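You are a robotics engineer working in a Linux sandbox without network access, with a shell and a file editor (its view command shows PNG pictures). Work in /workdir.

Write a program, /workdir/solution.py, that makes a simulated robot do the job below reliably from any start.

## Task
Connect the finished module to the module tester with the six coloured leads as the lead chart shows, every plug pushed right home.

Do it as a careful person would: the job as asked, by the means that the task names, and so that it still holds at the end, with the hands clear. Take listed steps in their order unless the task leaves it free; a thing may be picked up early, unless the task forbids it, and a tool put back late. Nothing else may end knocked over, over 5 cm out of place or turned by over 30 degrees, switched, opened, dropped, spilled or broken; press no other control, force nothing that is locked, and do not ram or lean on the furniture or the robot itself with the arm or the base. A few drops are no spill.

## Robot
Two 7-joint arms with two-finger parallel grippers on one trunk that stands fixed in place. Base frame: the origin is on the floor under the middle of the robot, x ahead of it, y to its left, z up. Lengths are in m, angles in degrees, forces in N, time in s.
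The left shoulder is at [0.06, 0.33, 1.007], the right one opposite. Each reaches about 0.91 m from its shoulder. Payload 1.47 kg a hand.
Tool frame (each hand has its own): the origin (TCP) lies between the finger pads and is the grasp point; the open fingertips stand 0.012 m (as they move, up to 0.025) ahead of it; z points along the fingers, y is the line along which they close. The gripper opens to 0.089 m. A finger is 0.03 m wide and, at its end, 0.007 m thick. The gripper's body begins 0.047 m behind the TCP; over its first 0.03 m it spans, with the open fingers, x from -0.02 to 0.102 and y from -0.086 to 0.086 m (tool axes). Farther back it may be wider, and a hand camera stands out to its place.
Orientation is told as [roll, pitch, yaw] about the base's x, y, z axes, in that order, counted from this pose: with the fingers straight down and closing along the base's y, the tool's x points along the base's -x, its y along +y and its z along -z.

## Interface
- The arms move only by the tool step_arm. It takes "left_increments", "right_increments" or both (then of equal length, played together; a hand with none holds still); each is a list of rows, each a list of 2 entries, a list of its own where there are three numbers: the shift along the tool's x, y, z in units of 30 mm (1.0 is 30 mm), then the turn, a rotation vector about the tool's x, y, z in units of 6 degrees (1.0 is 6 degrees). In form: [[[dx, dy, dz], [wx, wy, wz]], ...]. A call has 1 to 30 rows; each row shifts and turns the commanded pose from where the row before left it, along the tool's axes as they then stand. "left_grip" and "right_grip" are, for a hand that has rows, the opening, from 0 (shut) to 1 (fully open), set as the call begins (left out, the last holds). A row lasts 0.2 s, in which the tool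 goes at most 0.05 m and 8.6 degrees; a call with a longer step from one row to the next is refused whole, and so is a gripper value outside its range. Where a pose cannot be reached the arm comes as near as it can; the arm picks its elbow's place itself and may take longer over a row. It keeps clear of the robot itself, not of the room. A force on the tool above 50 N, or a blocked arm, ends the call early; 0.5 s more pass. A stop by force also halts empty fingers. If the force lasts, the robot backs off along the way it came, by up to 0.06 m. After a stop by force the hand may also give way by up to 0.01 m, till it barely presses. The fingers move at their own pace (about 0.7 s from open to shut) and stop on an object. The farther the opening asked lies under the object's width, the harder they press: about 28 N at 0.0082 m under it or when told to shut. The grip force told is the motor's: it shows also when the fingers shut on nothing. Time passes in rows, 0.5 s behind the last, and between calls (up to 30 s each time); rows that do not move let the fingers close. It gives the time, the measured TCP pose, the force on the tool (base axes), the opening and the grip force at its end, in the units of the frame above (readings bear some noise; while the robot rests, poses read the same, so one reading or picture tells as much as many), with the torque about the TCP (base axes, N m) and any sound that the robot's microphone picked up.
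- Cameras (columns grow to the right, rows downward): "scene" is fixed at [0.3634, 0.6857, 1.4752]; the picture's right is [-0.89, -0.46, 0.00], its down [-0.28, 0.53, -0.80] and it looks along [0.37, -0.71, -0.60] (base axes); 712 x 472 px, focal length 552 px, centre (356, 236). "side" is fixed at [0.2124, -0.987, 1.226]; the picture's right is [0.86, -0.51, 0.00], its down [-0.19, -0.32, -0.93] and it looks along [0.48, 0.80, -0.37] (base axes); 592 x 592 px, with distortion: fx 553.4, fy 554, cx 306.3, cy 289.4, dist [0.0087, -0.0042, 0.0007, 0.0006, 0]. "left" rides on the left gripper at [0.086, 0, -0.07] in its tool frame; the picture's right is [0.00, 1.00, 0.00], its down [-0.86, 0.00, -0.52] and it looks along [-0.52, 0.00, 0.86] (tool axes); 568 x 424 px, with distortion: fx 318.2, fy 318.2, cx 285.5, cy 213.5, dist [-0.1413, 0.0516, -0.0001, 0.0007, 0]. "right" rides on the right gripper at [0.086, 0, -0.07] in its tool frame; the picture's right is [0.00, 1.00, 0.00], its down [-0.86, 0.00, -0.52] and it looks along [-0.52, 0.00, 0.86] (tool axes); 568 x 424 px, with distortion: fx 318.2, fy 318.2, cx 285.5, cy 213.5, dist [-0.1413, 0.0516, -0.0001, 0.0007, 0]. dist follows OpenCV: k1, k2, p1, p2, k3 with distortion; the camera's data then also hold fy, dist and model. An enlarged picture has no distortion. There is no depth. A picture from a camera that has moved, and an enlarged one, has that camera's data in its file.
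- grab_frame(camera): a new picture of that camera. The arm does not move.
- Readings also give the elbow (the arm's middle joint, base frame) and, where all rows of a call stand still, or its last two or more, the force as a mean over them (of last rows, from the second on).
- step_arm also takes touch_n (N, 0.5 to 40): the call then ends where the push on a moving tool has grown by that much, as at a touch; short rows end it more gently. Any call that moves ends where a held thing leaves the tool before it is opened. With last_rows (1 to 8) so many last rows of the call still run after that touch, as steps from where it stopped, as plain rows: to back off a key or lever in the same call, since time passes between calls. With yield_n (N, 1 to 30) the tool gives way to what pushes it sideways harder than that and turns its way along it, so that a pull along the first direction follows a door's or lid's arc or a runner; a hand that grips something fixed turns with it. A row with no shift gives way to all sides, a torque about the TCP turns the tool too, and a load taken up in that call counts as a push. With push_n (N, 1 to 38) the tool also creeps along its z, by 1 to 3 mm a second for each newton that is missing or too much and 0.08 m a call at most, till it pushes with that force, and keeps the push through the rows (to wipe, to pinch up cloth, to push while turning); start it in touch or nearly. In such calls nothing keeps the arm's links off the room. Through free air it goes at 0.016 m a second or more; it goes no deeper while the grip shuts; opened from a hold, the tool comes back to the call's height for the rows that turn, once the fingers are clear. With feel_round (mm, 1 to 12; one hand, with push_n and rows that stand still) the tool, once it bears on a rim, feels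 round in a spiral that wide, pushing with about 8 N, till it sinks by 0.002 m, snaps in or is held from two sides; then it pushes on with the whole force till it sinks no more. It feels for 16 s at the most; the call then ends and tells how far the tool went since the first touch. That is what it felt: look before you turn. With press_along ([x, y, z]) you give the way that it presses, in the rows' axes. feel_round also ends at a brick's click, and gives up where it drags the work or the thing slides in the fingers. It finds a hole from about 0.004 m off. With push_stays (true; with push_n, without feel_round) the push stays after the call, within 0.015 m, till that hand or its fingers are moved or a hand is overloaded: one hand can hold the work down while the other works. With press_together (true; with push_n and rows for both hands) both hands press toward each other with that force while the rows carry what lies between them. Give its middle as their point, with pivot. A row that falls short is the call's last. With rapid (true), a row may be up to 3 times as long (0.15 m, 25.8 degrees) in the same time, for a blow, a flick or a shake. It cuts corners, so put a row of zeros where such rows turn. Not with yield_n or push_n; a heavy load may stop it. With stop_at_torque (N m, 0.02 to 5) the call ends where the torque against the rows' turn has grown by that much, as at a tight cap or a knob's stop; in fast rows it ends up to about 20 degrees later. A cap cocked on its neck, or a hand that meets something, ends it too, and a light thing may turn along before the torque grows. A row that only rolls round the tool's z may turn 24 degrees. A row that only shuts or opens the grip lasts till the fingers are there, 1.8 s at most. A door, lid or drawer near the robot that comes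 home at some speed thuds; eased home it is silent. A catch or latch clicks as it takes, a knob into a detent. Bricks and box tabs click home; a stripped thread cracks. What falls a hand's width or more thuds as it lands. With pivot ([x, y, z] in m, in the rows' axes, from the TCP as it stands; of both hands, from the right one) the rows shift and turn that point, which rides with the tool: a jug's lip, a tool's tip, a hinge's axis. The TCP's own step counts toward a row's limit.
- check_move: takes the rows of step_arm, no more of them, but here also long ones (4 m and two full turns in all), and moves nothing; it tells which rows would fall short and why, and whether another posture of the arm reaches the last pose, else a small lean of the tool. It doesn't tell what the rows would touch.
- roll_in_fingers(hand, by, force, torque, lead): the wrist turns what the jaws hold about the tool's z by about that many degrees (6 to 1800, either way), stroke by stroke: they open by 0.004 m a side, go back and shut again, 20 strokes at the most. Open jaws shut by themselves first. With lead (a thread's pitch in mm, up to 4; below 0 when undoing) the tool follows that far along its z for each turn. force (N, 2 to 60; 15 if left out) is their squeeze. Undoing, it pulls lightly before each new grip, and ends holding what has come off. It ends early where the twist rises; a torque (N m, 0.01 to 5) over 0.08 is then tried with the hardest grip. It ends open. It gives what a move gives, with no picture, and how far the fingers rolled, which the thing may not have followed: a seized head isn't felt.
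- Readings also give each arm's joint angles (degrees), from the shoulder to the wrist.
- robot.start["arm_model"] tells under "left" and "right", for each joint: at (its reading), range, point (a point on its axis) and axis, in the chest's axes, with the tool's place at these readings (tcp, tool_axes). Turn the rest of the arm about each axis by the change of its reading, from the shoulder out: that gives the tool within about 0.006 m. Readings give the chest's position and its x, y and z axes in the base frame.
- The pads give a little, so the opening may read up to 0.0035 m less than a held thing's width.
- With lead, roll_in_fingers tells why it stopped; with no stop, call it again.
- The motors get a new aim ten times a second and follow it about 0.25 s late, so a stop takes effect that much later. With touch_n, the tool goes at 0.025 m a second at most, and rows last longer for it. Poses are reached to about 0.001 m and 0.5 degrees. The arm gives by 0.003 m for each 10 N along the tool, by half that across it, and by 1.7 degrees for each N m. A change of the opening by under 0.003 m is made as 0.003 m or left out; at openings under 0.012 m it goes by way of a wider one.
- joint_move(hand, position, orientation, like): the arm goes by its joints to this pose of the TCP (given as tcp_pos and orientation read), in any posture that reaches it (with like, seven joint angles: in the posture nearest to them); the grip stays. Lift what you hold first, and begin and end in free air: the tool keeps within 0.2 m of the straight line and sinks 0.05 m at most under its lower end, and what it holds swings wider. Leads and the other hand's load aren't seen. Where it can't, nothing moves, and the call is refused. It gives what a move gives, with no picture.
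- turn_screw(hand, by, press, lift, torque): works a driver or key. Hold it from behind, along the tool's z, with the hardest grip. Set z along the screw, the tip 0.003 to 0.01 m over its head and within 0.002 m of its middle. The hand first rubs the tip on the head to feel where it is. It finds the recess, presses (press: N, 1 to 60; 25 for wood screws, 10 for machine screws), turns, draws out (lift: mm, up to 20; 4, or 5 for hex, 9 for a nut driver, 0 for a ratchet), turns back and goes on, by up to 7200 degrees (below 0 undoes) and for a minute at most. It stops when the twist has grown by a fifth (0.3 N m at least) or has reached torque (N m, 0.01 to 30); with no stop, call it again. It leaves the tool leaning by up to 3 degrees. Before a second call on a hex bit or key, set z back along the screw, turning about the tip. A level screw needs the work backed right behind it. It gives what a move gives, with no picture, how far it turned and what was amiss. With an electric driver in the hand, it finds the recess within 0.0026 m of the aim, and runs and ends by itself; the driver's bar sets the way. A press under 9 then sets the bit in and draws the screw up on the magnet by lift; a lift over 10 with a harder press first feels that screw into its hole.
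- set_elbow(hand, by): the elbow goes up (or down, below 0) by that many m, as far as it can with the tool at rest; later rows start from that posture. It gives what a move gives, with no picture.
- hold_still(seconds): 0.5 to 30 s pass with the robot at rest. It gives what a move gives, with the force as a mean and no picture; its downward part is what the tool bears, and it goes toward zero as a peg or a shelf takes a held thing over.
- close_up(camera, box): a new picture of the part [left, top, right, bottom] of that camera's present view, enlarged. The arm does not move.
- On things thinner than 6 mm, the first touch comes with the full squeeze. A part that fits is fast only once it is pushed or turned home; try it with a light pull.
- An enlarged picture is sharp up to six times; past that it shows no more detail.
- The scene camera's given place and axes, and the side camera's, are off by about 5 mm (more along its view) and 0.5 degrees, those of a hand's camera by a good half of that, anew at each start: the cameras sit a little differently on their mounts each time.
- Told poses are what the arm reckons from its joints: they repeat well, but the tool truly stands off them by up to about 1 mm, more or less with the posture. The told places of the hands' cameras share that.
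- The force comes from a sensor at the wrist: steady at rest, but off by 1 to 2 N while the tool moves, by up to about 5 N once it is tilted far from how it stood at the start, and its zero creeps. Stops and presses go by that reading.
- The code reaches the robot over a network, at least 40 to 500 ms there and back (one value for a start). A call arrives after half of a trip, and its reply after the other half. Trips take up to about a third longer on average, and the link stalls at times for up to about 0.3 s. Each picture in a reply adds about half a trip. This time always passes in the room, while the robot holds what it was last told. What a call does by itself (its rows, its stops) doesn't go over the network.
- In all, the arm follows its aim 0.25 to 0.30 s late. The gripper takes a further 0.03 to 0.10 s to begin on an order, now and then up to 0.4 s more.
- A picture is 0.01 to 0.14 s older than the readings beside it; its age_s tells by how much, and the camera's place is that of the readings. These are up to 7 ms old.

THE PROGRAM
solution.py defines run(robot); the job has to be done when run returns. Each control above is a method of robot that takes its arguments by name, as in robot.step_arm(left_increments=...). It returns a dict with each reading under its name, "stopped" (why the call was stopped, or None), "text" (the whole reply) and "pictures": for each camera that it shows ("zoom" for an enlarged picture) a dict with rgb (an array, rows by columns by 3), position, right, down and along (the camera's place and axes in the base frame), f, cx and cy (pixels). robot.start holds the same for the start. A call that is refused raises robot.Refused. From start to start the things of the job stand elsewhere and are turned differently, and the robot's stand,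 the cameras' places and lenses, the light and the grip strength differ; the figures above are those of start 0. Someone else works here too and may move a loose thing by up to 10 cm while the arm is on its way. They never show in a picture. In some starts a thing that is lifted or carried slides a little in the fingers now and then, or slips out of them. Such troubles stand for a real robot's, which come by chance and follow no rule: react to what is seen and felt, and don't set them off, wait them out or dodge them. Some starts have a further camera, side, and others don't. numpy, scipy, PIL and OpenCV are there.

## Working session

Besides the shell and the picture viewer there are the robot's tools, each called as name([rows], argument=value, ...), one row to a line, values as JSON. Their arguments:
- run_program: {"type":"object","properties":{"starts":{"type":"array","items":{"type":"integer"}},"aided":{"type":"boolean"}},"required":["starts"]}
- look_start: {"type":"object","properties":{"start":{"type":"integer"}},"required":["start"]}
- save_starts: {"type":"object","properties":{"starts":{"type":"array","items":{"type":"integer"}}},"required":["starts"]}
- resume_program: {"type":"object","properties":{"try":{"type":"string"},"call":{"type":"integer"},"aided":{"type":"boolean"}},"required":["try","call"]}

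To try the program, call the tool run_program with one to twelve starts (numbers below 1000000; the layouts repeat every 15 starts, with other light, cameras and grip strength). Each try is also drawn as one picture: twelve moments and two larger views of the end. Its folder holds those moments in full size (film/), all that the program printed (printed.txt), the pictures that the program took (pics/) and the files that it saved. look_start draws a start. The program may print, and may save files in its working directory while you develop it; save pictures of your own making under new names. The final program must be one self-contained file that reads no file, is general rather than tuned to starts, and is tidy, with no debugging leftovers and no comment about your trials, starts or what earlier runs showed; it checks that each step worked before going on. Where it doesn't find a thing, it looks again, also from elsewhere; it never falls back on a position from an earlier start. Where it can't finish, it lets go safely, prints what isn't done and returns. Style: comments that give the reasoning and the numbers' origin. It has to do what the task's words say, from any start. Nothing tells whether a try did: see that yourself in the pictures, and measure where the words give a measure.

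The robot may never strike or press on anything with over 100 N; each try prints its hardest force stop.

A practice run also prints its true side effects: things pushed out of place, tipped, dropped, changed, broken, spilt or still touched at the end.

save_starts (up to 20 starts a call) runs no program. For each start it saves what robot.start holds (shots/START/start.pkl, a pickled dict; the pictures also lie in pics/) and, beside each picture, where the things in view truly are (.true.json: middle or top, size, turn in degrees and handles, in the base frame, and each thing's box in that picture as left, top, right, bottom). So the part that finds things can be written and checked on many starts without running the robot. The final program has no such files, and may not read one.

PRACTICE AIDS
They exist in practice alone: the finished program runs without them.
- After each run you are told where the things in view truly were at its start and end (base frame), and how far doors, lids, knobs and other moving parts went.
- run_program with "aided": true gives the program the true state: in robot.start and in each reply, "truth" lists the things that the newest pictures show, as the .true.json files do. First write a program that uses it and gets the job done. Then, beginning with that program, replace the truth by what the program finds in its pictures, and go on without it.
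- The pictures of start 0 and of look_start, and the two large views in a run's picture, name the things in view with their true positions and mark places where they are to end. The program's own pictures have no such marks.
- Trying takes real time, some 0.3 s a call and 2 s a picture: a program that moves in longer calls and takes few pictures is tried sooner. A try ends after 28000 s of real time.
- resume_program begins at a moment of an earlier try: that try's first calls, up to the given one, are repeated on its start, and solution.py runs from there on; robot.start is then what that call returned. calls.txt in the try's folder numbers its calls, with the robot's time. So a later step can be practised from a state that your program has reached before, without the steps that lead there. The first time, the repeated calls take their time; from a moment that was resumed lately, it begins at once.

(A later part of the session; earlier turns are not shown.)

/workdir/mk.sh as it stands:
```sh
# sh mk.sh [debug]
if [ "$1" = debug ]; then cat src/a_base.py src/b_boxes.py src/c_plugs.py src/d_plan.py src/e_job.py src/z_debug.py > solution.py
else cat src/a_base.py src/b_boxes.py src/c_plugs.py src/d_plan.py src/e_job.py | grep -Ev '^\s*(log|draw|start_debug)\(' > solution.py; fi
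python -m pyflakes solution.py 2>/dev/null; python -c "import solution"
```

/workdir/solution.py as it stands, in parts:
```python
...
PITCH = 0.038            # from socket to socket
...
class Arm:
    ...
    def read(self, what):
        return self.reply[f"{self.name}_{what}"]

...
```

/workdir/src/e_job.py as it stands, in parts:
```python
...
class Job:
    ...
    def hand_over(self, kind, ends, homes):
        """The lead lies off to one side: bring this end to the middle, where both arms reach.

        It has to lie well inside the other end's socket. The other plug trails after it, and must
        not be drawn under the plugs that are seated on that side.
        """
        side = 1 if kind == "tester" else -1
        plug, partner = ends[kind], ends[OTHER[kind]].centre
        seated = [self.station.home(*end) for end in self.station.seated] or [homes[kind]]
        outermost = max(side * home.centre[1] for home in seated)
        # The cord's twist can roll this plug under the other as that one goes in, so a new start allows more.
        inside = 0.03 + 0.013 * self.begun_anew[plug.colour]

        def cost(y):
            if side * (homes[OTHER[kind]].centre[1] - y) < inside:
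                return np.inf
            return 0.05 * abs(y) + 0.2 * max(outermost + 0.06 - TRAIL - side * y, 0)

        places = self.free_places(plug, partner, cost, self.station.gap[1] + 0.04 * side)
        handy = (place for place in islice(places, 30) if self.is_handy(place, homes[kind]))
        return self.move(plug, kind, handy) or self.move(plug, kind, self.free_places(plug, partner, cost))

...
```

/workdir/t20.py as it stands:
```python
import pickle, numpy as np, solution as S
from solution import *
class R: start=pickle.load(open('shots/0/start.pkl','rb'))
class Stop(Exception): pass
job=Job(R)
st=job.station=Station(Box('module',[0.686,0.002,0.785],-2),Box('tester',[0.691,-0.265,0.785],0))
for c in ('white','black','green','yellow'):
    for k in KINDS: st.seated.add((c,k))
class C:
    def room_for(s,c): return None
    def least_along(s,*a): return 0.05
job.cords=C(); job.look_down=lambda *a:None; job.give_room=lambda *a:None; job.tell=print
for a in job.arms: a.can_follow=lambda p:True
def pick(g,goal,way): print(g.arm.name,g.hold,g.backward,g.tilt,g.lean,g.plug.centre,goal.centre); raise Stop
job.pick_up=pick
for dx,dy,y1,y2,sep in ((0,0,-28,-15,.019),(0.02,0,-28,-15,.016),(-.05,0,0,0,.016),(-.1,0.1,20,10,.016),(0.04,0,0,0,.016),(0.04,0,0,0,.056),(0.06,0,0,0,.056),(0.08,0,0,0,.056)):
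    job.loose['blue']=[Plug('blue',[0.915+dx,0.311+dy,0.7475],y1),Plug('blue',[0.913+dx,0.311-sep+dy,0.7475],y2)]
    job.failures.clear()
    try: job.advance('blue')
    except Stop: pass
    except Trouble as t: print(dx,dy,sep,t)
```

run_program(starts=[1021,1032,1048,1034,1022,1028,1041,1024,1031,1047], aided=true)

```text
start 1021: the program crashed; ended at 1081 s after 461 calls; force stops 0; side effects: none; picture: runs/029_start1021/film.png
truly, at the start (base frame, m): black test lead middle [0.544, 0.189, 0.743]; black test plug middle [0.628, 0.092, 0.747], turned -151.0 degrees; black test plug middle [0.579, 0.066, 0.747], turned -151.0 degrees; blue test lead middle [0.639, 0.469, 0.743]; blue test plug middle [0.768, 0.469, 0.747], turned -103.0 degrees; blue test plug middle [0.755, 0.415, 0.747], turned -103.0 degrees; green test lead middle [0.712, -0.387, 0.743]; green test plug middle [0.827, -0.331, 0.747], turned -77.0 degrees; green test plug middle [0.84, -0.385, 0.747], turned -78.0 degrees; yellow test lead middle [0.683, 0.317, 0.743]; yellow test plug middle [0.805, 0.357, 0.747], turned -85.0 degrees; yellow test plug middle [0.81, 0.301, 0.747], turned -85.0 degrees; red test lead middle [0.635, -0.47, 0.743]; red test plug middle [0.752, -0.42, 0.747], turned -81.0 degrees; red test plug middle [0.763, -0.468, 0.747], turned -77.0 degrees; white test lead middle [0.575, -0.212, 0.743]
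truly, at the end (base frame, m): black test lead middle [0.594, 0.047, 0.764]; black test plug middle [0.695, 0.2, 0.785], turned -87.0 degrees; black test plug middle [0.671, -0.111, 0.785], turned -93.0 degrees; blue test lead middle [0.64, 0.473, 0.743]; blue test plug middle [0.768, 0.469, 0.747], turned -103.0 degrees; blue test plug middle [0.755, 0.414, 0.747], turned -103.0 degrees; green test lead middle [0.591, -0.025, 0.772]; green test plug middle [0.667, -0.188, 0.785], turned 88.0 degrees; green test plug middle [0.698, 0.124, 0.785], turned 92.0 degrees; yellow test lead middle [0.569, 0.129, 0.75]; yellow test plug middle [0.682, 0.285, 0.748], turned -42.0 degrees; yellow test plug middle [0.638, -0.028, 0.75], turned -121.0 degrees; red test lead middle [0.636, -0.478, 0.743]; red test plug middle [0.75, -0.421, 0.748], turned -75.0 degrees; red test plug middle [0.763, -0.468, 0.747], turned -77.0 degrees; white test lead middle [0.569, -0.016, 0.758]
['white', 'black', 'green', 'yellow', 'blue', 'red'] [0.696 0.087 0.785]
   90 s  The left hand takes the white plug for the module by its rear, to plug it in.
  161 s  The right hand takes the white plug for the tester by its rear, to plug it in.
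  233 s  The right hand takes the black plug for the tester by its rear, to plug it in.
  301 s  The left hand takes the black plug for the module by its rear, to plug it in.
  368 s  The right hand takes the green plug for the module by its body, to lay it at [0.626 0.06 ].
  600 s  Looking again: a plug of the green lead was not found.
  679 s  Looking again: a plug of the green lead was not found.
  684 s  Lifting the green lead clear of the others.
  684 s  The left hand takes the green plug for the module by its body, to lay it at [0.831 0.331].
  789 s  The left hand takes the green plug for the tester by its body, to lay it at [0.641 0.06 ].
  857 s  The left hand takes the green plug for the module by its rear, to plug it in.
  939 s  The right hand takes the green plug for the tester by its rear, to plug it in.
 1012 s  The left hand takes the yellow plug for the tester by its body, to lay it at [ 0.634 -0.024].
1080.6 [('black', 'module'), ('black', 'tester'), ('green', 'module'), ('green', 'tester'), ('white', 'module'), ('white', 'tester')]
Traceback (most recent call last):
  File "solution.py", line 1776, in run
    raise RuntimeError("end of test")
RuntimeError: end of test

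start 1032: the program crashed; ended at 971 s after 413 calls; force stops 0; side effects: none; picture: runs/029_start1032/film.png
truly, at the start (base frame, m): black test lead middle [0.623, 0.154, 0.743]; black test plug middle [0.599, 0.028, 0.747], turned 157.0 degrees; black test plug middle [0.547, 0.05, 0.747], turned 157.0 degrees; blue test lead middle [0.559, 0.431, 0.743]; blue test plug middle [0.683, 0.462, 0.747], turned -89.0 degrees; blue test plug middle [0.684, 0.406, 0.747], turned -89.0 degrees; green test lead middle [0.728, -0.406, 0.743]; green test plug middle [0.844, -0.354, 0.747], turned -75.0 degrees; green test plug middle [0.859, -0.408, 0.747], turned -75.0 degrees; yellow test lead middle [0.551, 0.311, 0.743]; yellow test plug middle [0.678, 0.332, 0.747], turned -93.0 degrees; yellow test plug middle [0.675, 0.277, 0.747], turned -93.0 degrees; red test lead middle [0.608, -0.494, 0.743]; red test plug middle [0.728, -0.447, 0.747], turned -81.0 degrees; red test plug middle [0.736, -0.502, 0.747], turned -81.0 degrees; white test lead middle [0.537, -0.225, 0.743]
truly, at the end (base frame, m): black test lead middle [0.6, 0.038, 0.771]; black test plug middle [0.658, -0.117, 0.785], turned -89.0 degrees; black test plug middle [0.677, 0.19, 0.785], turned -89.0 degrees; blue test lead middle [0.559, 0.431, 0.743]; blue test plug middle [0.683, 0.462, 0.747], turned -89.0 degrees; blue test plug middle [0.684, 0.406, 0.747], turned -89.0 degrees; green test lead middle [0.578, -0.036, 0.767]; green test plug middle [0.678, 0.115, 0.785], turned -89.0 degrees; green test plug middle [0.66, -0.193, 0.785], turned -89.0 degrees; yellow test lead middle [0.579, -0.074, 0.767]; yellow test plug middle [0.679, 0.077, 0.785],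 turned -89.0 degrees; yellow test plug middle [0.661, -0.231, 0.785], turned -89.0 degrees; red test lead middle [0.609, -0.501, 0.743]; red test plug middle [0.727, -0.448, 0.748], turned -74.0 degrees; red test plug middle [0.736, -0.502, 0.748], turned -81.0 degrees; white test lead middle [0.549, -0.027, 0.756]
['white', 'black', 'green', 'yellow', 'blue', 'red'] [0.675 0.078 0.784]
  103 s  The left hand takes the black plug for the module by its body, to lay it at [0.619 0.151].
  157 s  The left hand takes the black plug for the module by its rear, to plug it in.
  226 s  The left hand takes the white plug for the module by its rear, to plug it in.
  297 s  The right hand takes the white plug for the tester by its rear, to plug it in.
  374 s  The right hand takes the black plug for the tester by its rear, to plug it in.
  449 s  The right hand takes the green plug for the module by its body, to lay it at [ 0.585 -0.157].
  515 s  The right hand takes the green plug for the tester by its rear, to plug it in.
  615 s  The left hand takes the green plug for the module by its rear, to plug it in.
  709 s  The green plug stands 2.2 mm out of the module: pushing it again.
  749 s  The left hand takes the yellow plug for the tester by its body, to lay it at [ 0.583 -0.024].
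  813 s  The left hand takes the yellow plug for the module by its rear, to plug it in.
  886 s  The right hand takes the yellow plug for the tester by its rear, to plug it in.
971.1 [('black', 'module'), ('black', 'tester'), ('green', 'module'), ('green', 'tester'), ('white', 'module'), ('white', 'tester'), ('yellow', 'module'), ('yellow', 'tester')]
Traceback (most recent call last):
  File "solution.py", line 1776, in run
    raise RuntimeError("end of test")
RuntimeError: end of test

start 1048: the program crashed; ended at 968 s after 433 calls; force stops 0; side effects: none; picture: runs/029_start1048/film.png
truly, at the start (base frame, m): black test lead middle [0.505, 0.018, 0.738]; black test plug middle [0.589, -0.079, 0.747], turned -152.0 degrees; black test plug middle [0.539, -0.105, 0.747], turned -152.0 degrees; blue test lead middle [0.771, 0.29, 0.743]; blue test plug middle [0.897, 0.315, 0.747], turned -91.0 degrees; blue test plug middle [0.896, 0.259, 0.747], turned -92.0 degrees; green test lead middle [0.652, -0.458, 0.743]; green test plug middle [0.776, -0.424, 0.747], turned -87.0 degrees; green test plug middle [0.779, -0.48, 0.747], turned -87.0 degrees; yellow test lead middle [0.581, 0.137, 0.743]; yellow test plug middle [0.679, 0.22, 0.747], turned -62.0 degrees; yellow test plug middle [0.705, 0.171, 0.747], turned -62.0 degrees; red test lead middle [0.692, -0.61, 0.743]; red test plug middle [0.801, -0.543, 0.747], turned -71.0 degrees; red test plug middle [0.82, -0.596, 0.747], turned -71.0 degrees; white test lead middle [0.557, -0.358, 0.743]
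truly, at the end (base frame, m): black test lead middle [0.584, -0.063, 0.767]; black test plug middle [0.671, 0.093, 0.785], turned -86.0 degrees; black test plug middle [0.68, -0.217, 0.785], turned -91.0 degrees; blue test lead middle [0.771, 0.29, 0.743]; blue test plug middle [0.897, 0.315, 0.747], turned -91.0 degrees; blue test plug middle [0.896, 0.259, 0.747], turned -92.0 degrees; green test lead middle [0.585, -0.14, 0.769]; green test plug middle [0.676, 0.017, 0.785], turned -86.0 degrees; green test plug middle [0.679, -0.293, 0.785], turned -91.0 degrees; yellow test lead middle [0.587, -0.175, 0.768]; yellow test plug middle [0.679, -0.02, 0.785], turned -86.0 degrees; yellow test plug middle [0.678, -0.332, 0.785], turned -91.0 degrees; red test lead middle [0.692, -0.61, 0.743]; red test plug middle [0.801, -0.543, 0.747], turned -71.0 degrees; red test plug middle [0.82, -0.596, 0.747], turned -71.0 degrees; white test lead middle [0.561, -0.135, 0.758]
['white', 'black', 'green', 'yellow', 'blue', 'red'] [ 0.675 -0.02   0.786]
  106 s  The left hand takes the black plug for the module by its rear, to plug it in.
  115 s  Looking again: the black plug needs another grip.
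  115 s  The left hand takes the black plug for the module by its rear, to plug it in.
  195 s  The right hand takes the black plug for the tester by its body, to lay it at [ 0.617 -0.011].
  252 s  The right hand takes the white plug for the module by its body, to lay it at [ 0.621 -0.165].
  303 s  The right hand takes the white plug for the module by its rear, to plug it in.
  367 s  The module has slid by 5 mm.
  388 s  The right hand takes the white plug for the tester by its rear, to plug it in.
  456 s  The right hand takes the black plug for the tester by its rear, to plug it in.
  531 s  The right hand takes the green plug for the module by its body, to lay it at [ 0.62  -0.053].
  602 s  The right hand takes the green plug for the tester by its rear, to plug it in.
  676 s  The left hand takes the green plug for the module by its rear, to plug it in.
  754 s  The left hand takes the yellow plug for the tester by its body, to lay it at [ 0.631 -0.137].
  828 s  The right hand takes the yellow plug for the module by its rear, to plug it in.
  904 s  The right hand takes the yellow plug for the tester by its rear, to plug it in.
968.2 [('black', 'module'), ('black', 'tester'), ('green', 'module'), ('green', 'tester'), ('white', 'module'), ('white', 'tester'), ('yellow', 'module'), ('yellow', 'tester')]
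Traceback (most recent call last):
  File "solution.py", line 1776, in run
    raise RuntimeError("end of test")
RuntimeError: end of test

start 1034: the program crashed; ended at 1084 s after 516 calls; force stops 0; side effects: none; picture: runs/029_start1034/film.png
truly, at the start (base frame, m): black test lead middle [0.589, 0.272, 0.743]; black test plug middle [0.594, 0.155, 0.747], turned 157.0 degrees; black test plug middle [0.542, 0.177, 0.747], turned 157.0 degrees; blue test lead middle [0.652, 0.529, 0.743]; blue test plug middle [0.781, 0.525, 0.747], turned -105.0 degrees; blue test plug middle [0.767, 0.471, 0.747], turned -105.0 degrees; green test lead middle [0.748, -0.31, 0.743]; green test plug middle [0.865, -0.256, 0.747], turned -77.0 degrees; green test plug middle [0.877, -0.311, 0.747], turned -78.0 degrees; yellow test lead middle [0.66, 0.378, 0.743]; yellow test plug middle [0.779, 0.429, 0.747], turned -79.0 degrees; yellow test plug middle [0.789, 0.374, 0.747], turned -79.0 degrees; red test lead middle [0.609, -0.447, 0.743]; red test plug middle [0.714, -0.372, 0.747], turned -67.0 degrees; red test plug middle [0.736, -0.424, 0.747], turned -67.0 degrees; white test lead middle [0.566, -0.132, 0.743]
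truly, at the end (base frame, m): black test lead middle [0.566, 0.14, 0.761]; black test plug middle [0.634, 0.29, 0.785], turned -88.0 degrees; black test plug middle [0.672, -0.004, 0.785], turned -93.0 degrees; blue test lead middle [0.652, 0.529, 0.743]; blue test plug middle [0.781, 0.525, 0.747], turned -105.0 degrees; blue test plug middle [0.767, 0.471, 0.747], turned -105.0 degrees; green test lead middle [0.558, 0.062, 0.764]; green test plug middle [0.636, 0.214, 0.785], turned -88.0 degrees; green test plug middle [0.669, -0.08, 0.785], turned -93.0 degrees; yellow test lead middle [0.506, 0.14, 0.745]; yellow test plug middle [0.61, 0.084, 0.748], turned 90.0 degrees; yellow test plug middle [0.637, 0.176, 0.785], turned 92.0 degrees; red test lead middle [0.609, -0.447, 0.743]; red test plug middle [0.714, -0.373, 0.748], turned -67.0 degrees; red test plug middle [0.736, -0.424, 0.747], turned -67.0 degrees; white test lead middle [0.542, 0.054, 0.754]
 the yellow plug for the module by its body, to lay it at [0.761 0.391].
['white', 'black', 'green', 'yellow', 'blue', 'red'] [0.634 0.177 0.785]
  219 s  The left hand takes the white plug for the module by its rear, to plug it in.
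  287 s  The left hand takes the white plug for the tester by its rear, to plug it in.
  351 s  The left hand takes the black plug for the tester by its body, to lay it at [ 0.597 -0.017].
  401 s  The right hand takes the black plug for the tester by its rear, to plug it in.
  465 s  The left hand takes the black plug for the module by its cone, to lay it at [0.578 0.207].
  487 s  Looking again: the black plug was not gripped cleanly.
  497 s  The left hand takes the black plug for the module by its cone, to lay it at [0.578 0.207].
  513 s  Looking again: the black plug was not gripped cleanly.
  513 s  Looking again: no plug of the black lead can be taken.
  522 s  The left hand takes the black plug for the module by its body, to lay it at [0.578 0.207].
  571 s  The left hand takes the black plug for the module by its rear, to plug it in.
  638 s  The right hand takes the green plug for the module by its body, to lay it at [ 0.595 -0.045].
  702 s  The right hand takes the green plug for the tester by its rear, to plug it in.
  779 s  The left hand takes the green plug for the module by its rear, to plug it in.
  852 s  The left hand takes the yellow plug for the tester by its body, to lay it at [0.602 0.06 ].
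  921 s  The left hand takes the yellow plug for the module by its body, to lay it at [0.561 0.347].
  971 s  The left hand takes the yellow plug for the module by its rear, to plug it in.
 1041 s  The left hand takes the yellow plug for the tester by its cone, to lay it at [ 0.592 -0.129].
 1053 s  Looking again: the yellow plug needs another grip.
 1065 s  The left hand takes the yellow plug for the tester by its cone, to lay it at [ 0.592 -0.129].
 1084 s  Looking again: the yellow plug was not gripped cleanly.
1083.6 [('black', 'module'), ('black', 'tester'), ('green', 'module'), ('green', 'tester'), ('white', 'module'), ('white', 'tester'), ('yellow', 'module')]
Traceback (most recent call last):
  File "solution.py", line 1776, in run
    raise RuntimeError("end of test")
RuntimeError: end of test

start 1022: the program crashed; ended at 1124 s after 507 calls; force stops 0; side effects: none; picture: runs/029_start1022/film.png
truly, at the start (base frame, m): black test lead middle [0.567, 0.15, 0.743]; black test plug middle [0.586, 0.023, 0.747], turned 176.0 degrees; black test plug middle [0.53, 0.027, 0.747], turned 176.0 degrees; blue test lead middle [0.766, 0.391, 0.743]; blue test plug middle [0.889, 0.356, 0.747], turned -119.0 degrees; blue test plug middle [0.862, 0.306, 0.747], turned -119.0 degrees; green test lead middle [0.679, -0.333, 0.745]; green test plug middle [0.809, -0.325, 0.747], turned -102.0 degrees; green test plug middle [0.796, -0.38, 0.747], turned -103.0 degrees; yellow test lead middle [0.661, 0.316, 0.743]; yellow test plug middle [0.79, 0.319, 0.747], turned -102.0 degrees; yellow test plug middle [0.778, 0.264, 0.747], turned -102.0 degrees; red test lead middle [0.575, -0.378, 0.743]; red test plug middle [0.697, -0.417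, 0.747], turned -120.0 degrees; red test plug middle [0.669, -0.465, 0.747], turned -120.0 degrees; white test lead middle [0.648, -0.312, 0.744]
truly, at the end (base frame, m): black test lead middle [0.573, 0.031, 0.764]; black test plug middle [0.637, 0.189, 0.785], turned -88.0 degrees; black test plug middle [0.693, -0.11, 0.785], turned -93.0 degrees; blue test lead middle [0.766, 0.391, 0.743]; blue test plug middle [0.889, 0.356, 0.747], turned -119.0 degrees; blue test plug middle [0.862, 0.306, 0.747], turned -119.0 degrees; green test lead middle [0.572, -0.041, 0.768]; green test plug middle [0.689, -0.186, 0.785], turned 87.0 degrees; green test plug middle [0.64, 0.113, 0.785], turned 92.0 degrees; yellow test lead middle [0.571, -0.08, 0.765]; yellow test plug middle [0.641, 0.075, 0.785], turned -88.0 degrees; yellow test plug middle [0.688, -0.224, 0.785], turned -93.0 degrees; red test lead middle [0.574, -0.379, 0.743]; red test plug middle [0.693, -0.423, 0.748], turned -124.0 degrees; red test plug middle [0.669, -0.465, 0.748], turned -120.0 degrees; white test lead middle [0.555, -0.06, 0.755]
   78 s  Lifting the green lead clear of the others.
   78 s  The right hand takes the green plug for the module by its body, to lay it at [ 0.803 -0.408].
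['white', 'black', 'green', 'yellow', 'blue', 'red'] [0.637 0.076 0.784]
  208 s  The left hand takes the black plug for the module by its body, to lay it at [0.578 0.153].
  266 s  The right hand takes the white plug for the module by its body, to lay it at [ 0.632 -0.113].
  332 s  The right hand takes the white plug for the module by its rear, to plug it in.
  398 s  The right hand takes the white plug for the tester by its rear, to plug it in.
  475 s  The left hand takes the black plug for the module by its rear, to plug it in.
  537 s  The right hand takes the black plug for the tester by its rear, to plug it in.
  602 s  The right hand takes the green plug for the module by its body, to lay it at [0.592 0.048].
  677 s  The left hand takes the green plug for the module by its rear, to plug it in.
  737 s  The right hand takes the green plug for the tester by its rear, to plug it in.
  821 s  The left hand takes the yellow plug for the tester by its body, to lay it at [ 0.585 -0.029].
  891 s  The left hand takes the yellow plug for the module by its body, to lay it at [0.563 0.244].
  942 s  The left hand takes the yellow plug for the module by its rear, to plug it in.
 1004 s  The right hand takes the yellow plug for the tester by its rear, to plug it in.
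 1057 s  Looking again: the yellow plug sits badly in the fingers.
 1062 s  The right hand takes the yellow plug for the tester by its rear, to plug it in.
1124.2 [('black', 'module'), ('black', 'tester'), ('green', 'module'), ('green', 'tester'), ('white', 'module'), ('white', 'tester'), ('yellow', 'module'), ('yellow', 'tester')]
Traceback (most recent call last):
  File "solution.py", line 1776, in run
    raise RuntimeError("end of test")
RuntimeError: end of test

start 1028: the program crashed; ended at 1131 s after 474 calls; force stops 0; side effects: none; picture: runs/029_start1028/film.png
truly, at the start (base frame, m): black test lead middle [0.558, 0.271, 0.744]; black test plug middle [0.585, 0.145, 0.747], turned 179.0 degrees; black test plug middle [0.53, 0.145, 0.747], turned 179.0 degrees; blue test lead middle [0.536, 0.456, 0.743]; blue test plug middle [0.642, 0.528, 0.747], turned -68.0 degrees; blue test plug middle [0.663, 0.476, 0.747], turned -68.0 degrees; green test lead middle [0.793, -0.265, 0.743]; green test plug middle [0.912, -0.217, 0.747], turned -81.0 degrees; green test plug middle [0.921, -0.272, 0.747], turned -81.0 degrees; yellow test lead middle [0.584, 0.365, 0.744]; yellow test plug middle [0.706, 0.407, 0.747], turned -84.0 degrees; yellow test plug middle [0.712, 0.351, 0.747], turned -83.0 degrees; red test lead middle [0.602, -0.411, 0.743]; red test plug middle [0.699, -0.327, 0.747], turned -62.0 degrees; red test plug middle [0.725, -0.377, 0.747], turned -62.0 degrees; white test lead middle [0.639, -0.142, 0.743]
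truly, at the end (base frame, m): black test lead middle [0.574, 0.138, 0.771]; black test plug middle [0.652, 0.297, 0.785], turned -90.0 degrees; black test plug middle [0.667, -0.009, 0.785], turned 92.0 degrees; blue test lead middle [0.536, 0.456, 0.743]; blue test plug middle [0.642, 0.528, 0.747], turned -68.0 degrees; blue test plug middle [0.663, 0.476, 0.747], turned -68.0 degrees; green test lead middle [0.567, 0.066, 0.777]; green test plug middle [0.653, 0.221, 0.785], turned -89.0 degrees; green test plug middle [0.668, -0.085, 0.785], turned -88.0 degrees; yellow test lead middle [0.665, 0.399, 0.743]; yellow test plug middle [0.786, 0.396, 0.747], turned -101.0 degrees; yellow test plug middle [0.791, 0.364, 0.747], turned -97.0 degrees; red test lead middle [0.601, -0.411, 0.743]; red test plug middle [0.699, -0.327, 0.748], turned -63.0 degrees; red test plug middle [0.725, -0.377, 0.747], turned -62.0 degrees; white test lead middle [0.54, 0.064, 0.762]
   87 s  Lifting the yellow lead clear of the others.
   87 s  The left hand takes the yellow plug for the module by its body, to lay it at [0.78  0.396].
['white', 'black', 'green', 'yellow', 'blue', 'red'] [0.651 0.182 0.785]
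  208 s  The left hand takes the white plug for the module by its rear, to plug it in.
  241 s  Looking again: the white plug did not get there.
  271 s  The left hand takes the white plug for the module by its rear, to plug it in.
  305 s  Looking again: the white plug did not get there.
  324 s  Lifting the white lead clear of the others.
  324 s  The right hand takes the white plug for the module by its body, to lay it at [ 0.82 -0.32].
  436 s  The right hand takes the white plug for the module by its body, to lay it at [0.597 0.075].
  510 s  The right hand takes the white plug for the tester by its body, to lay it at [ 0.612 -0.107].
  572 s  The left hand takes the white plug for the module by its rear, to plug it in.
  639 s  The left hand takes the white plug for the tester by its rear, to plug it in.
  704 s  The left hand takes the black plug for the tester by its body, to lay it at [0.582 0.061].
  760 s  The right hand takes the black plug for the tester by its rear, to plug it in.
  822 s  The left hand takes the black plug for the module by its rear, to plug it in.
  905 s  The right hand takes the green plug for the module by its body, to lay it at [ 0.596 -0.051].
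  978 s  The right hand takes the green plug for the tester by its rear, to plug it in.
 1066 s  The left hand takes the green plug for the module by its rear, to plug it in.
1130.9 [('black', 'module'), ('black', 'tester'), ('green', 'module'), ('green', 'tester'), ('white', 'module'), ('white', 'tester')]
Traceback (most recent call last):
  File "solution.py", line 1776, in run
    raise RuntimeError("end of test")
RuntimeError: end of test

start 1041: the program crashed; ended at 1056 s after 479 calls; force stops 0; side effects: none; picture: runs/029_start1041/film.png
truly, at the start (base frame, m): black test lead middle [0.639, 0.241, 0.743]; black test plug middle [0.619, 0.114, 0.747], turned 158.0 degrees; black test plug middle [0.567, 0.135, 0.747], turned 158.0 degrees; blue test lead middle [0.738, 0.468, 0.743]; blue test plug middle [0.824, 0.475, 0.747], turned -52.0 degrees; blue test plug middle [0.859, 0.431, 0.747], turned -52.0 degrees; green test lead middle [0.693, -0.257, 0.743]; green test plug middle [0.818, -0.228, 0.747], turned -90.0 degrees; green test plug middle [0.818, -0.284, 0.747], turned -90.0 degrees; yellow test lead middle [0.627, 0.42, 0.743]; yellow test plug middle [0.752, 0.446, 0.747], turned -92.0 degrees; yellow test plug middle [0.753, 0.393, 0.747], turned -90.0 degrees; red test lead middle [0.781, -0.325, 0.743]; red test plug middle [0.912, -0.341, 0.747], turned -124.0 degrees; red test plug middle [0.88, -0.387, 0.747], turned -124.0 degrees; white test lead middle [0.577, -0.125, 0.743]
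truly, at the end (base frame, m): black test lead middle [0.624, 0.145, 0.774]; black test plug middle [0.709, 0.3, 0.785], turned 89.0 degrees; black test plug middle [0.676, -0.008, 0.785], turned 90.0 degrees; blue test lead middle [0.737, 0.468, 0.743]; blue test plug middle [0.824, 0.475, 0.747], turned -52.0 degrees; blue test plug middle [0.859, 0.431, 0.747], turned -53.0 degrees; green test lead middle [0.602, 0.076, 0.768]; green test plug middle [0.707, 0.224, 0.785], turned -91.0 degrees; green test plug middle [0.676, -0.084, 0.785], turned -90.0 degrees; yellow test lead middle [0.601, 0.045, 0.773]; yellow test plug middle [0.707, 0.186, 0.785], turned -91.0 degrees; yellow test plug middle [0.676, -0.122, 0.785], turned -90.0 degrees; red test lead middle [0.781, -0.328, 0.743]; red test plug middle [0.913, -0.341, 0.748], turned -125.0 degrees; red test plug middle [0.88, -0.387, 0.748], turned -124.0 degrees; white test lead middle [0.572, 0.088, 0.757]
['white', 'black', 'green', 'yellow', 'blue', 'red'] [0.703 0.186 0.785]
  107 s  The left hand takes the black plug for the module by its body, to lay it at [0.649 0.259].
  162 s  The left hand takes the black plug for the module by its body, to lay it at [0.649 0.259].
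  214 s  The left hand takes the black plug for the module by its rear, to plug it in.
  276 s  The left hand takes the white plug for the module by its rear, to plug it in.
  349 s  The left hand takes the white plug for the tester by its rear, to plug it in.
  416 s  The left hand takes the black plug for the tester by its body, to lay it at [0.603 0.077].
  478 s  The right hand takes the black plug for the tester by its rear, to plug it in.
  546 s  The right hand takes the green plug for the module by its body, to lay it at [ 0.603 -0.049].
  614 s  The right hand takes the green plug for the tester by its body, to lay it at [ 0.618 -0.182].
  654 s  Looking again: the green plug did not get there.
  687 s  The right hand takes the green plug for the tester by its rear, to plug it in.
  767 s  The left hand takes the green plug for the module by its rear, to plug it in.
  844 s  The left hand takes the yellow plug for the tester by its body, to lay it at [0.628 0.084].
  909 s  The left hand takes the yellow plug for the module by its rear, to plug it in.
  985 s  The right hand takes the yellow plug for the tester by its rear, to plug it in.
1055.8 [('black', 'module'), ('black', 'tester'), ('green', 'module'), ('green', 'tester'), ('white', 'module'), ('white', 'tester'), ('yellow', 'module'), ('yellow', 'tester')]
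Traceback (most recent call last):
  File "solution.py", line 1776, in run
    raise RuntimeError("end of test")
RuntimeError: end of test

start 1024: the program crashed; ended at 1003 s after 468 calls; force stops 0; side effects: none; picture: runs/029_start1024/film.png
truly, at the start (base frame, m): black test lead middle [0.609, 0.154, 0.743]; black test plug middle [0.639, 0.029, 0.747], turned -179.0 degrees; black test plug middle [0.583, 0.028, 0.747], turned -179.0 degrees; blue test lead middle [0.597, 0.326, 0.743]; blue test plug middle [0.689, 0.416, 0.747], turned -58.0 degrees; blue test plug middle [0.718, 0.369, 0.747], turned -58.0 degrees; green test lead middle [0.697, -0.378, 0.743]; green test plug middle [0.819, -0.338, 0.747], turned -84.0 degrees; green test plug middle [0.824, -0.393, 0.747], turned -84.0 degrees; yellow test lead middle [0.68, 0.325, 0.747]; yellow test plug middle [0.803, 0.359, 0.747], turned -89.0 degrees; yellow test plug middle [0.804, 0.304, 0.747], turned -89.0 degrees; red test lead middle [0.723, -0.455, 0.743]; red test plug middle [0.851, -0.446, 0.747], turned -99.0 degrees; red test plug middle [0.842, -0.501, 0.747], turned -99.0 degrees; white test lead middle [0.604, -0.248, 0.743]
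truly, at the end (base frame, m): black test lead middle [0.587, 0.06, 0.775]; black test plug middle [0.654, 0.206, 0.785], turned 92.0 degrees; black test plug middle [0.661, -0.092, 0.785], turned 80.0 degrees; blue test lead middle [0.596, 0.329, 0.743]; blue test plug middle [0.689, 0.417, 0.748], turned -59.0 degrees; blue test plug middle [0.718, 0.369, 0.748], turned -58.0 degrees; green test lead middle [0.556, -0.014, 0.765]; green test plug middle [0.657, 0.13, 0.785], turned -88.0 degrees; green test plug middle [0.648, -0.167, 0.785], turned -100.0 degrees; yellow test lead middle [0.551, -0.051, 0.77]; yellow test plug middle [0.657, 0.093, 0.785], turned -89.0 degrees; yellow test plug middle [0.642, -0.204, 0.785], turned -100.0 degrees; red test lead middle [0.723, -0.456, 0.743]; red test plug middle [0.851, -0.446, 0.747], turned -99.0 degrees; red test plug middle [0.842, -0.501, 0.748], turned -99.0 degrees; white test lead middle [0.543, -0.014, 0.756]
['white', 'black', 'green', 'yellow', 'blue', 'red'] [0.655 0.094 0.784]
   93 s  The left hand takes the black plug for the module by its body, to lay it at [0.597 0.17 ].
  146 s  The left hand takes the black plug for the module by its body, to lay it at [0.597 0.17 ].
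  211 s  The right hand takes the white plug for the module by its body, to lay it at [ 0.602 -0.054].
  265 s  The left hand takes the white plug for the module by its rear, to plug it in.
  328 s  The right hand takes the white plug for the tester by its rear, to plug it in.
  392 s  The left hand takes the black plug for the module by its rear, to plug it in.
  463 s  The right hand takes the black plug for the tester by its rear, to plug it in.
  534 s  The right hand takes the green plug for the module by its body, to lay it at [ 0.574 -0.131].
  600 s  The right hand takes the green plug for the tester by its rear, to plug it in.
  677 s  The left hand takes the green plug for the module by its rear, to plug it in.
  748 s  The left hand takes the yellow plug for the tester by its body, to lay it at [ 0.586 -0.012].
  821 s  The left hand takes the yellow plug for the module by its body, to lay it at [0.582 0.247].
  876 s  The left hand takes the yellow plug for the module by its rear, to plug it in.
  940 s  The right hand takes the yellow plug for the tester by its rear, to plug it in.
1002.5 [('black', 'module'), ('black', 'tester'), ('green', 'module'), ('green', 'tester'), ('white', 'module'), ('white', 'tester'), ('yellow', 'module'), ('yellow', 'tester')]
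Traceback (most recent call last):
  File "solution.py", line 1776, in run
    raise RuntimeError("end of test")
RuntimeError: end of test

start 1031: the program crashed; ended at 1002 s after 444 calls; force stops 0; side effects: none; picture: runs/029_start1031/film.png
truly, at the start (base frame, m): black test lead middle [0.611, 0.186, 0.743]; black test plug middle [0.651, 0.065, 0.747], turned -174.0 degrees; black test plug middle [0.595, 0.059, 0.747], turned -174.0 degrees; blue test lead middle [0.736, 0.381, 0.745]; blue test plug middle [0.847, 0.448, 0.747], turned -69.0 degrees; blue test plug middle [0.861, 0.398, 0.747], turned -70.0 degrees; green test lead middle [0.564, -0.415, 0.743]; green test plug middle [0.648, -0.317, 0.747], turned -53.0 degrees; green test plug middle [0.682, -0.362, 0.747], turned -53.0 degrees; yellow test lead middle [0.711, 0.339, 0.743]; yellow test plug middle [0.838, 0.322, 0.747], turned -109.0 degrees; yellow test plug middle [0.819, 0.27, 0.747], turned -110.0 degrees; red test lead middle [0.761, -0.357, 0.743]; red test plug middle [0.881, -0.384, 0.747], turned -116.0 degrees; red test plug middle [0.856, -0.435, 0.747], turned -116.0 degrees; white test lead middle [0.552, -0.197, 0.743]
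truly, at the end (base frame, m): black test lead middle [0.571, 0.052, 0.766]; black test plug middle [0.674, 0.205, 0.785], turned -88.0 degrees; black test plug middle [0.65, -0.102, 0.785], turned -91.0 degrees; blue test lead middle [0.736, 0.382, 0.743]; blue test plug middle [0.847, 0.449, 0.748], turned -71.0 degrees; blue test plug middle [0.861, 0.399, 0.748], turned -71.0 degrees; green test lead middle [0.571, -0.021, 0.77]; green test plug middle [0.676, 0.129, 0.785], turned -88.0 degrees; green test plug middle [0.65, -0.178, 0.785], turned -90.0 degrees; yellow test lead middle [0.571, -0.058, 0.77]; yellow test plug middle [0.677, 0.091, 0.785], turned -88.0 degrees; yellow test plug middle [0.65, -0.216, 0.785], turned -90.0 degrees; red test lead middle [0.761, -0.357, 0.743]; red test plug middle [0.881, -0.384, 0.747], turned -116.0 degrees; red test plug middle [0.856, -0.435, 0.748], turned -116.0 degrees; white test lead middle [0.546, -0.007, 0.757]
['white', 'black', 'green', 'yellow', 'blue', 'red'] [0.674 0.092 0.785]
   92 s  The left hand takes the white plug for the module by its rear, to plug it in.
  169 s  The right hand takes the white plug for the tester by its rear, to plug it in.
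  241 s  The right hand takes the black plug for the tester by its rear, to plug it in.
  312 s  The left hand takes the black plug for the module by its rear, to plug it in.
  369 s  Looking again: the black plug sits badly in the fingers.
  372 s  The left hand takes the black plug for the module by its rear, to plug it in.
  441 s  The right hand takes the green plug for the module by its body, to lay it at [0.604 0.067].
  509 s  The right hand takes the green plug for the tester by its body, to lay it at [ 0.591 -0.213].
  568 s  The right hand takes the green plug for the tester by its rear, to plug it in.
  629 s  The left hand takes the green plug for the module by its rear, to plug it in.
  715 s  The left hand takes the yellow plug for the tester by its body, to lay it at [ 0.612 -0.017].
  800 s  The left hand takes the yellow plug for the module by its pin, to lay it at [0.601 0.263].
  857 s  The left hand takes the yellow plug for the module by its rear, to plug it in.
  924 s  The right hand takes the yellow plug for the tester by its rear, to plug it in.
1001.5 [('black', 'module'), ('black', 'tester'), ('green', 'module'), ('green', 'tester'), ('white', 'module'), ('white', 'tester'), ('yellow', 'module'), ('yellow', 'tester')]
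Traceback (most recent call last):
  File "solution.py", line 1776, in run
    raise RuntimeError("end of test")
RuntimeError: end of test

start 1047: the program crashed; ended at 886 s after 392 calls; force stops 0; side effects: none; picture: runs/029_start1047/film.png
truly, at the start (base frame, m): black test lead middle [0.623, 0.154, 0.743]; black test plug middle [0.599, 0.028, 0.747], turned 157.0 degrees; black test plug middle [0.547, 0.05, 0.747], turned 157.0 degrees; blue test lead middle [0.559, 0.431, 0.743]; blue test plug middle [0.683, 0.462, 0.747], turned -89.0 degrees; blue test plug middle [0.684, 0.406, 0.747], turned -89.0 degrees; green test lead middle [0.728, -0.406, 0.743]; green test plug middle [0.844, -0.354, 0.747], turned -75.0 degrees; green test plug middle [0.859, -0.408, 0.747], turned -75.0 degrees; yellow test lead middle [0.551, 0.311, 0.743]; yellow test plug middle [0.678, 0.332, 0.747], turned -93.0 degrees; yellow test plug middle [0.675, 0.277, 0.747], turned -93.0 degrees; red test lead middle [0.608, -0.494, 0.743]; red test plug middle [0.728, -0.447, 0.747], turned -81.0 degrees; red test plug middle [0.736, -0.502, 0.747], turned -81.0 degrees; white test lead middle [0.537, -0.225, 0.743]
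truly, at the end (base frame, m): black test lead middle [0.6, 0.038, 0.772]; black test plug middle [0.658, -0.117, 0.785], turned -89.0 degrees; black test plug middle [0.677, 0.19, 0.785], turned -89.0 degrees; blue test lead middle [0.559, 0.431, 0.743]; blue test plug middle [0.683, 0.462, 0.747], turned -89.0 degrees; blue test plug middle [0.684, 0.406, 0.747], turned -89.0 degrees; green test lead middle [0.578, -0.037, 0.768]; green test plug middle [0.678, 0.114, 0.785], turned -89.0 degrees; green test plug middle [0.66, -0.193, 0.785], turned -89.0 degrees; yellow test lead middle [0.579, -0.074, 0.768]; yellow test plug middle [0.679, 0.077, 0.785], turned -89.0 degrees; yellow test plug middle [0.661, -0.231, 0.785], turned -89.0 degrees; red test lead middle [0.609, -0.5, 0.743]; red test plug middle [0.727, -0.448, 0.748], turned -75.0 degrees; red test plug middle [0.736, -0.502, 0.747], turned -81.0 degrees; white test lead middle [0.549, -0.028, 0.756]
['white', 'black', 'green', 'yellow', 'blue', 'red'] [0.675 0.076 0.784]
   95 s  The left hand takes the black plug for the module by its body, to lay it at [0.62 0.15].
  146 s  The left hand takes the black plug for the module by its rear, to plug it in.
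  208 s  The left hand takes the white plug for the module by its rear, to plug it in.
  292 s  The right hand takes the white plug for the tester by its rear, to plug it in.
  369 s  The right hand takes the black plug for the tester by its rear, to plug it in.
  462 s  The right hand takes the green plug for the module by its body, to lay it at [ 0.587 -0.158].
  527 s  The right hand takes the green plug for the tester by its rear, to plug it in.
  607 s  The left hand takes the green plug for the module by its rear, to plug it in.
  686 s  The left hand takes the yellow plug for the tester by its body, to lay it at [ 0.584 -0.032].
  746 s  The left hand takes the yellow plug for the module by its rear, to plug it in.
  820 s  The right hand takes the yellow plug for the tester by its rear, to plug it in.
885.9 [('black', 'module'), ('black', 'tester'), ('green', 'module'), ('green', 'tester'), ('white', 'module'), ('white', 'tester'), ('yellow', 'module'), ('yellow', 'tester')]
Traceback (most recent call last):
  File "solution.py", line 1776, in run
    raise RuntimeError("end of test")
RuntimeError: end of test
```

```bash
cd /workdir && python - <<'E'
p='src/e_job.py'; s=open(p).read()
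a='''        # The cord's twist can roll this plug under the other as that one goes in, so a new start allows more.
        inside = 0.03 + 0.013 * self.begun_anew[plug.colour]
'''
b='''        # Before the very next socket, the cord's twist can roll this plug under the other as that one
        # goes in. So it lies a pitch and a half away at least, unless that way has just failed.
        inside = 0.03 if self.begun_anew[plug.colour] % 2 else 1.5 * PITCH
'''
assert s.count(a)==1; open(p,'w').write(s.replace(a,b))
E
sh mk.sh; awk 'length>120' solution.py; python t20.py | head -2; diff old/src027/solution.py solution.py; tail -5 solution.py; mkdir -p old/src030; cp src/* solution.py old/src030/
```

```text
The left hand takes the blue plug for the tester by its cone, to lay it at [ 0.599 -0.047].
left cone True -30 0 [0.913  0.292  0.7475] [ 0.59901073 -0.04747106  0.7475    ]
866c866,867
<             ahead = FINGER_HALF + sign * (1 if backward == (hold == "pin") else -1) * (FINGER_HALF + BODY_HALF + 0.004)
---
>             half = FINGER_HALF * np.cos(slope)
>             ahead = half + sign * (1 if backward == (hold == "pin") else -1) * (half + BODY_HALF + 0.004)
995a997,998
>             # That is a loose hold when the hand tilts far, so it serves only for reach, beside the boxes.
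>             any_tilt = hold == "body" or hold == "cone" and plug.centre[0] > station.lane + 0.15
997c1000
<                     if hold == "body" or abs(tilt) <= 10 and (hold == "cone" or tilt * (0.5 - turned) >= 0)]
---
>                     if any_tilt or abs(tilt) <= 10 and (hold == "cone" or tilt * (0.5 - turned) >= 0)]
1033a1037
>         self.begun_anew = Counter()                          # colour -> how often that lead was begun anew
1550a1555,1557
>         # Before the very next socket, the cord's twist can roll this plug under the other as that one
>         # goes in. So it lies a pitch and a half away at least, unless that way has just failed.
>         inside = 0.03 if self.begun_anew[plug.colour] % 2 else 1.5 * PITCH
1553c1560
<             if side * (homes[OTHER[kind]].centre[1] - y) < 0.03:
---
>             if side * (homes[OTHER[kind]].centre[1] - y) < inside:
1598a1606
>         self.begun_anew[colour] += 1
               if (colour, kind) not in job.done]
    if missing:
        job.tell(f"Not done: {', '.join(missing)}.")
    else:
        job.tell(f"All twelve plugs were seen right home; the widest gap is {1000 * max(job.done.values()):.1f} mm.")
```

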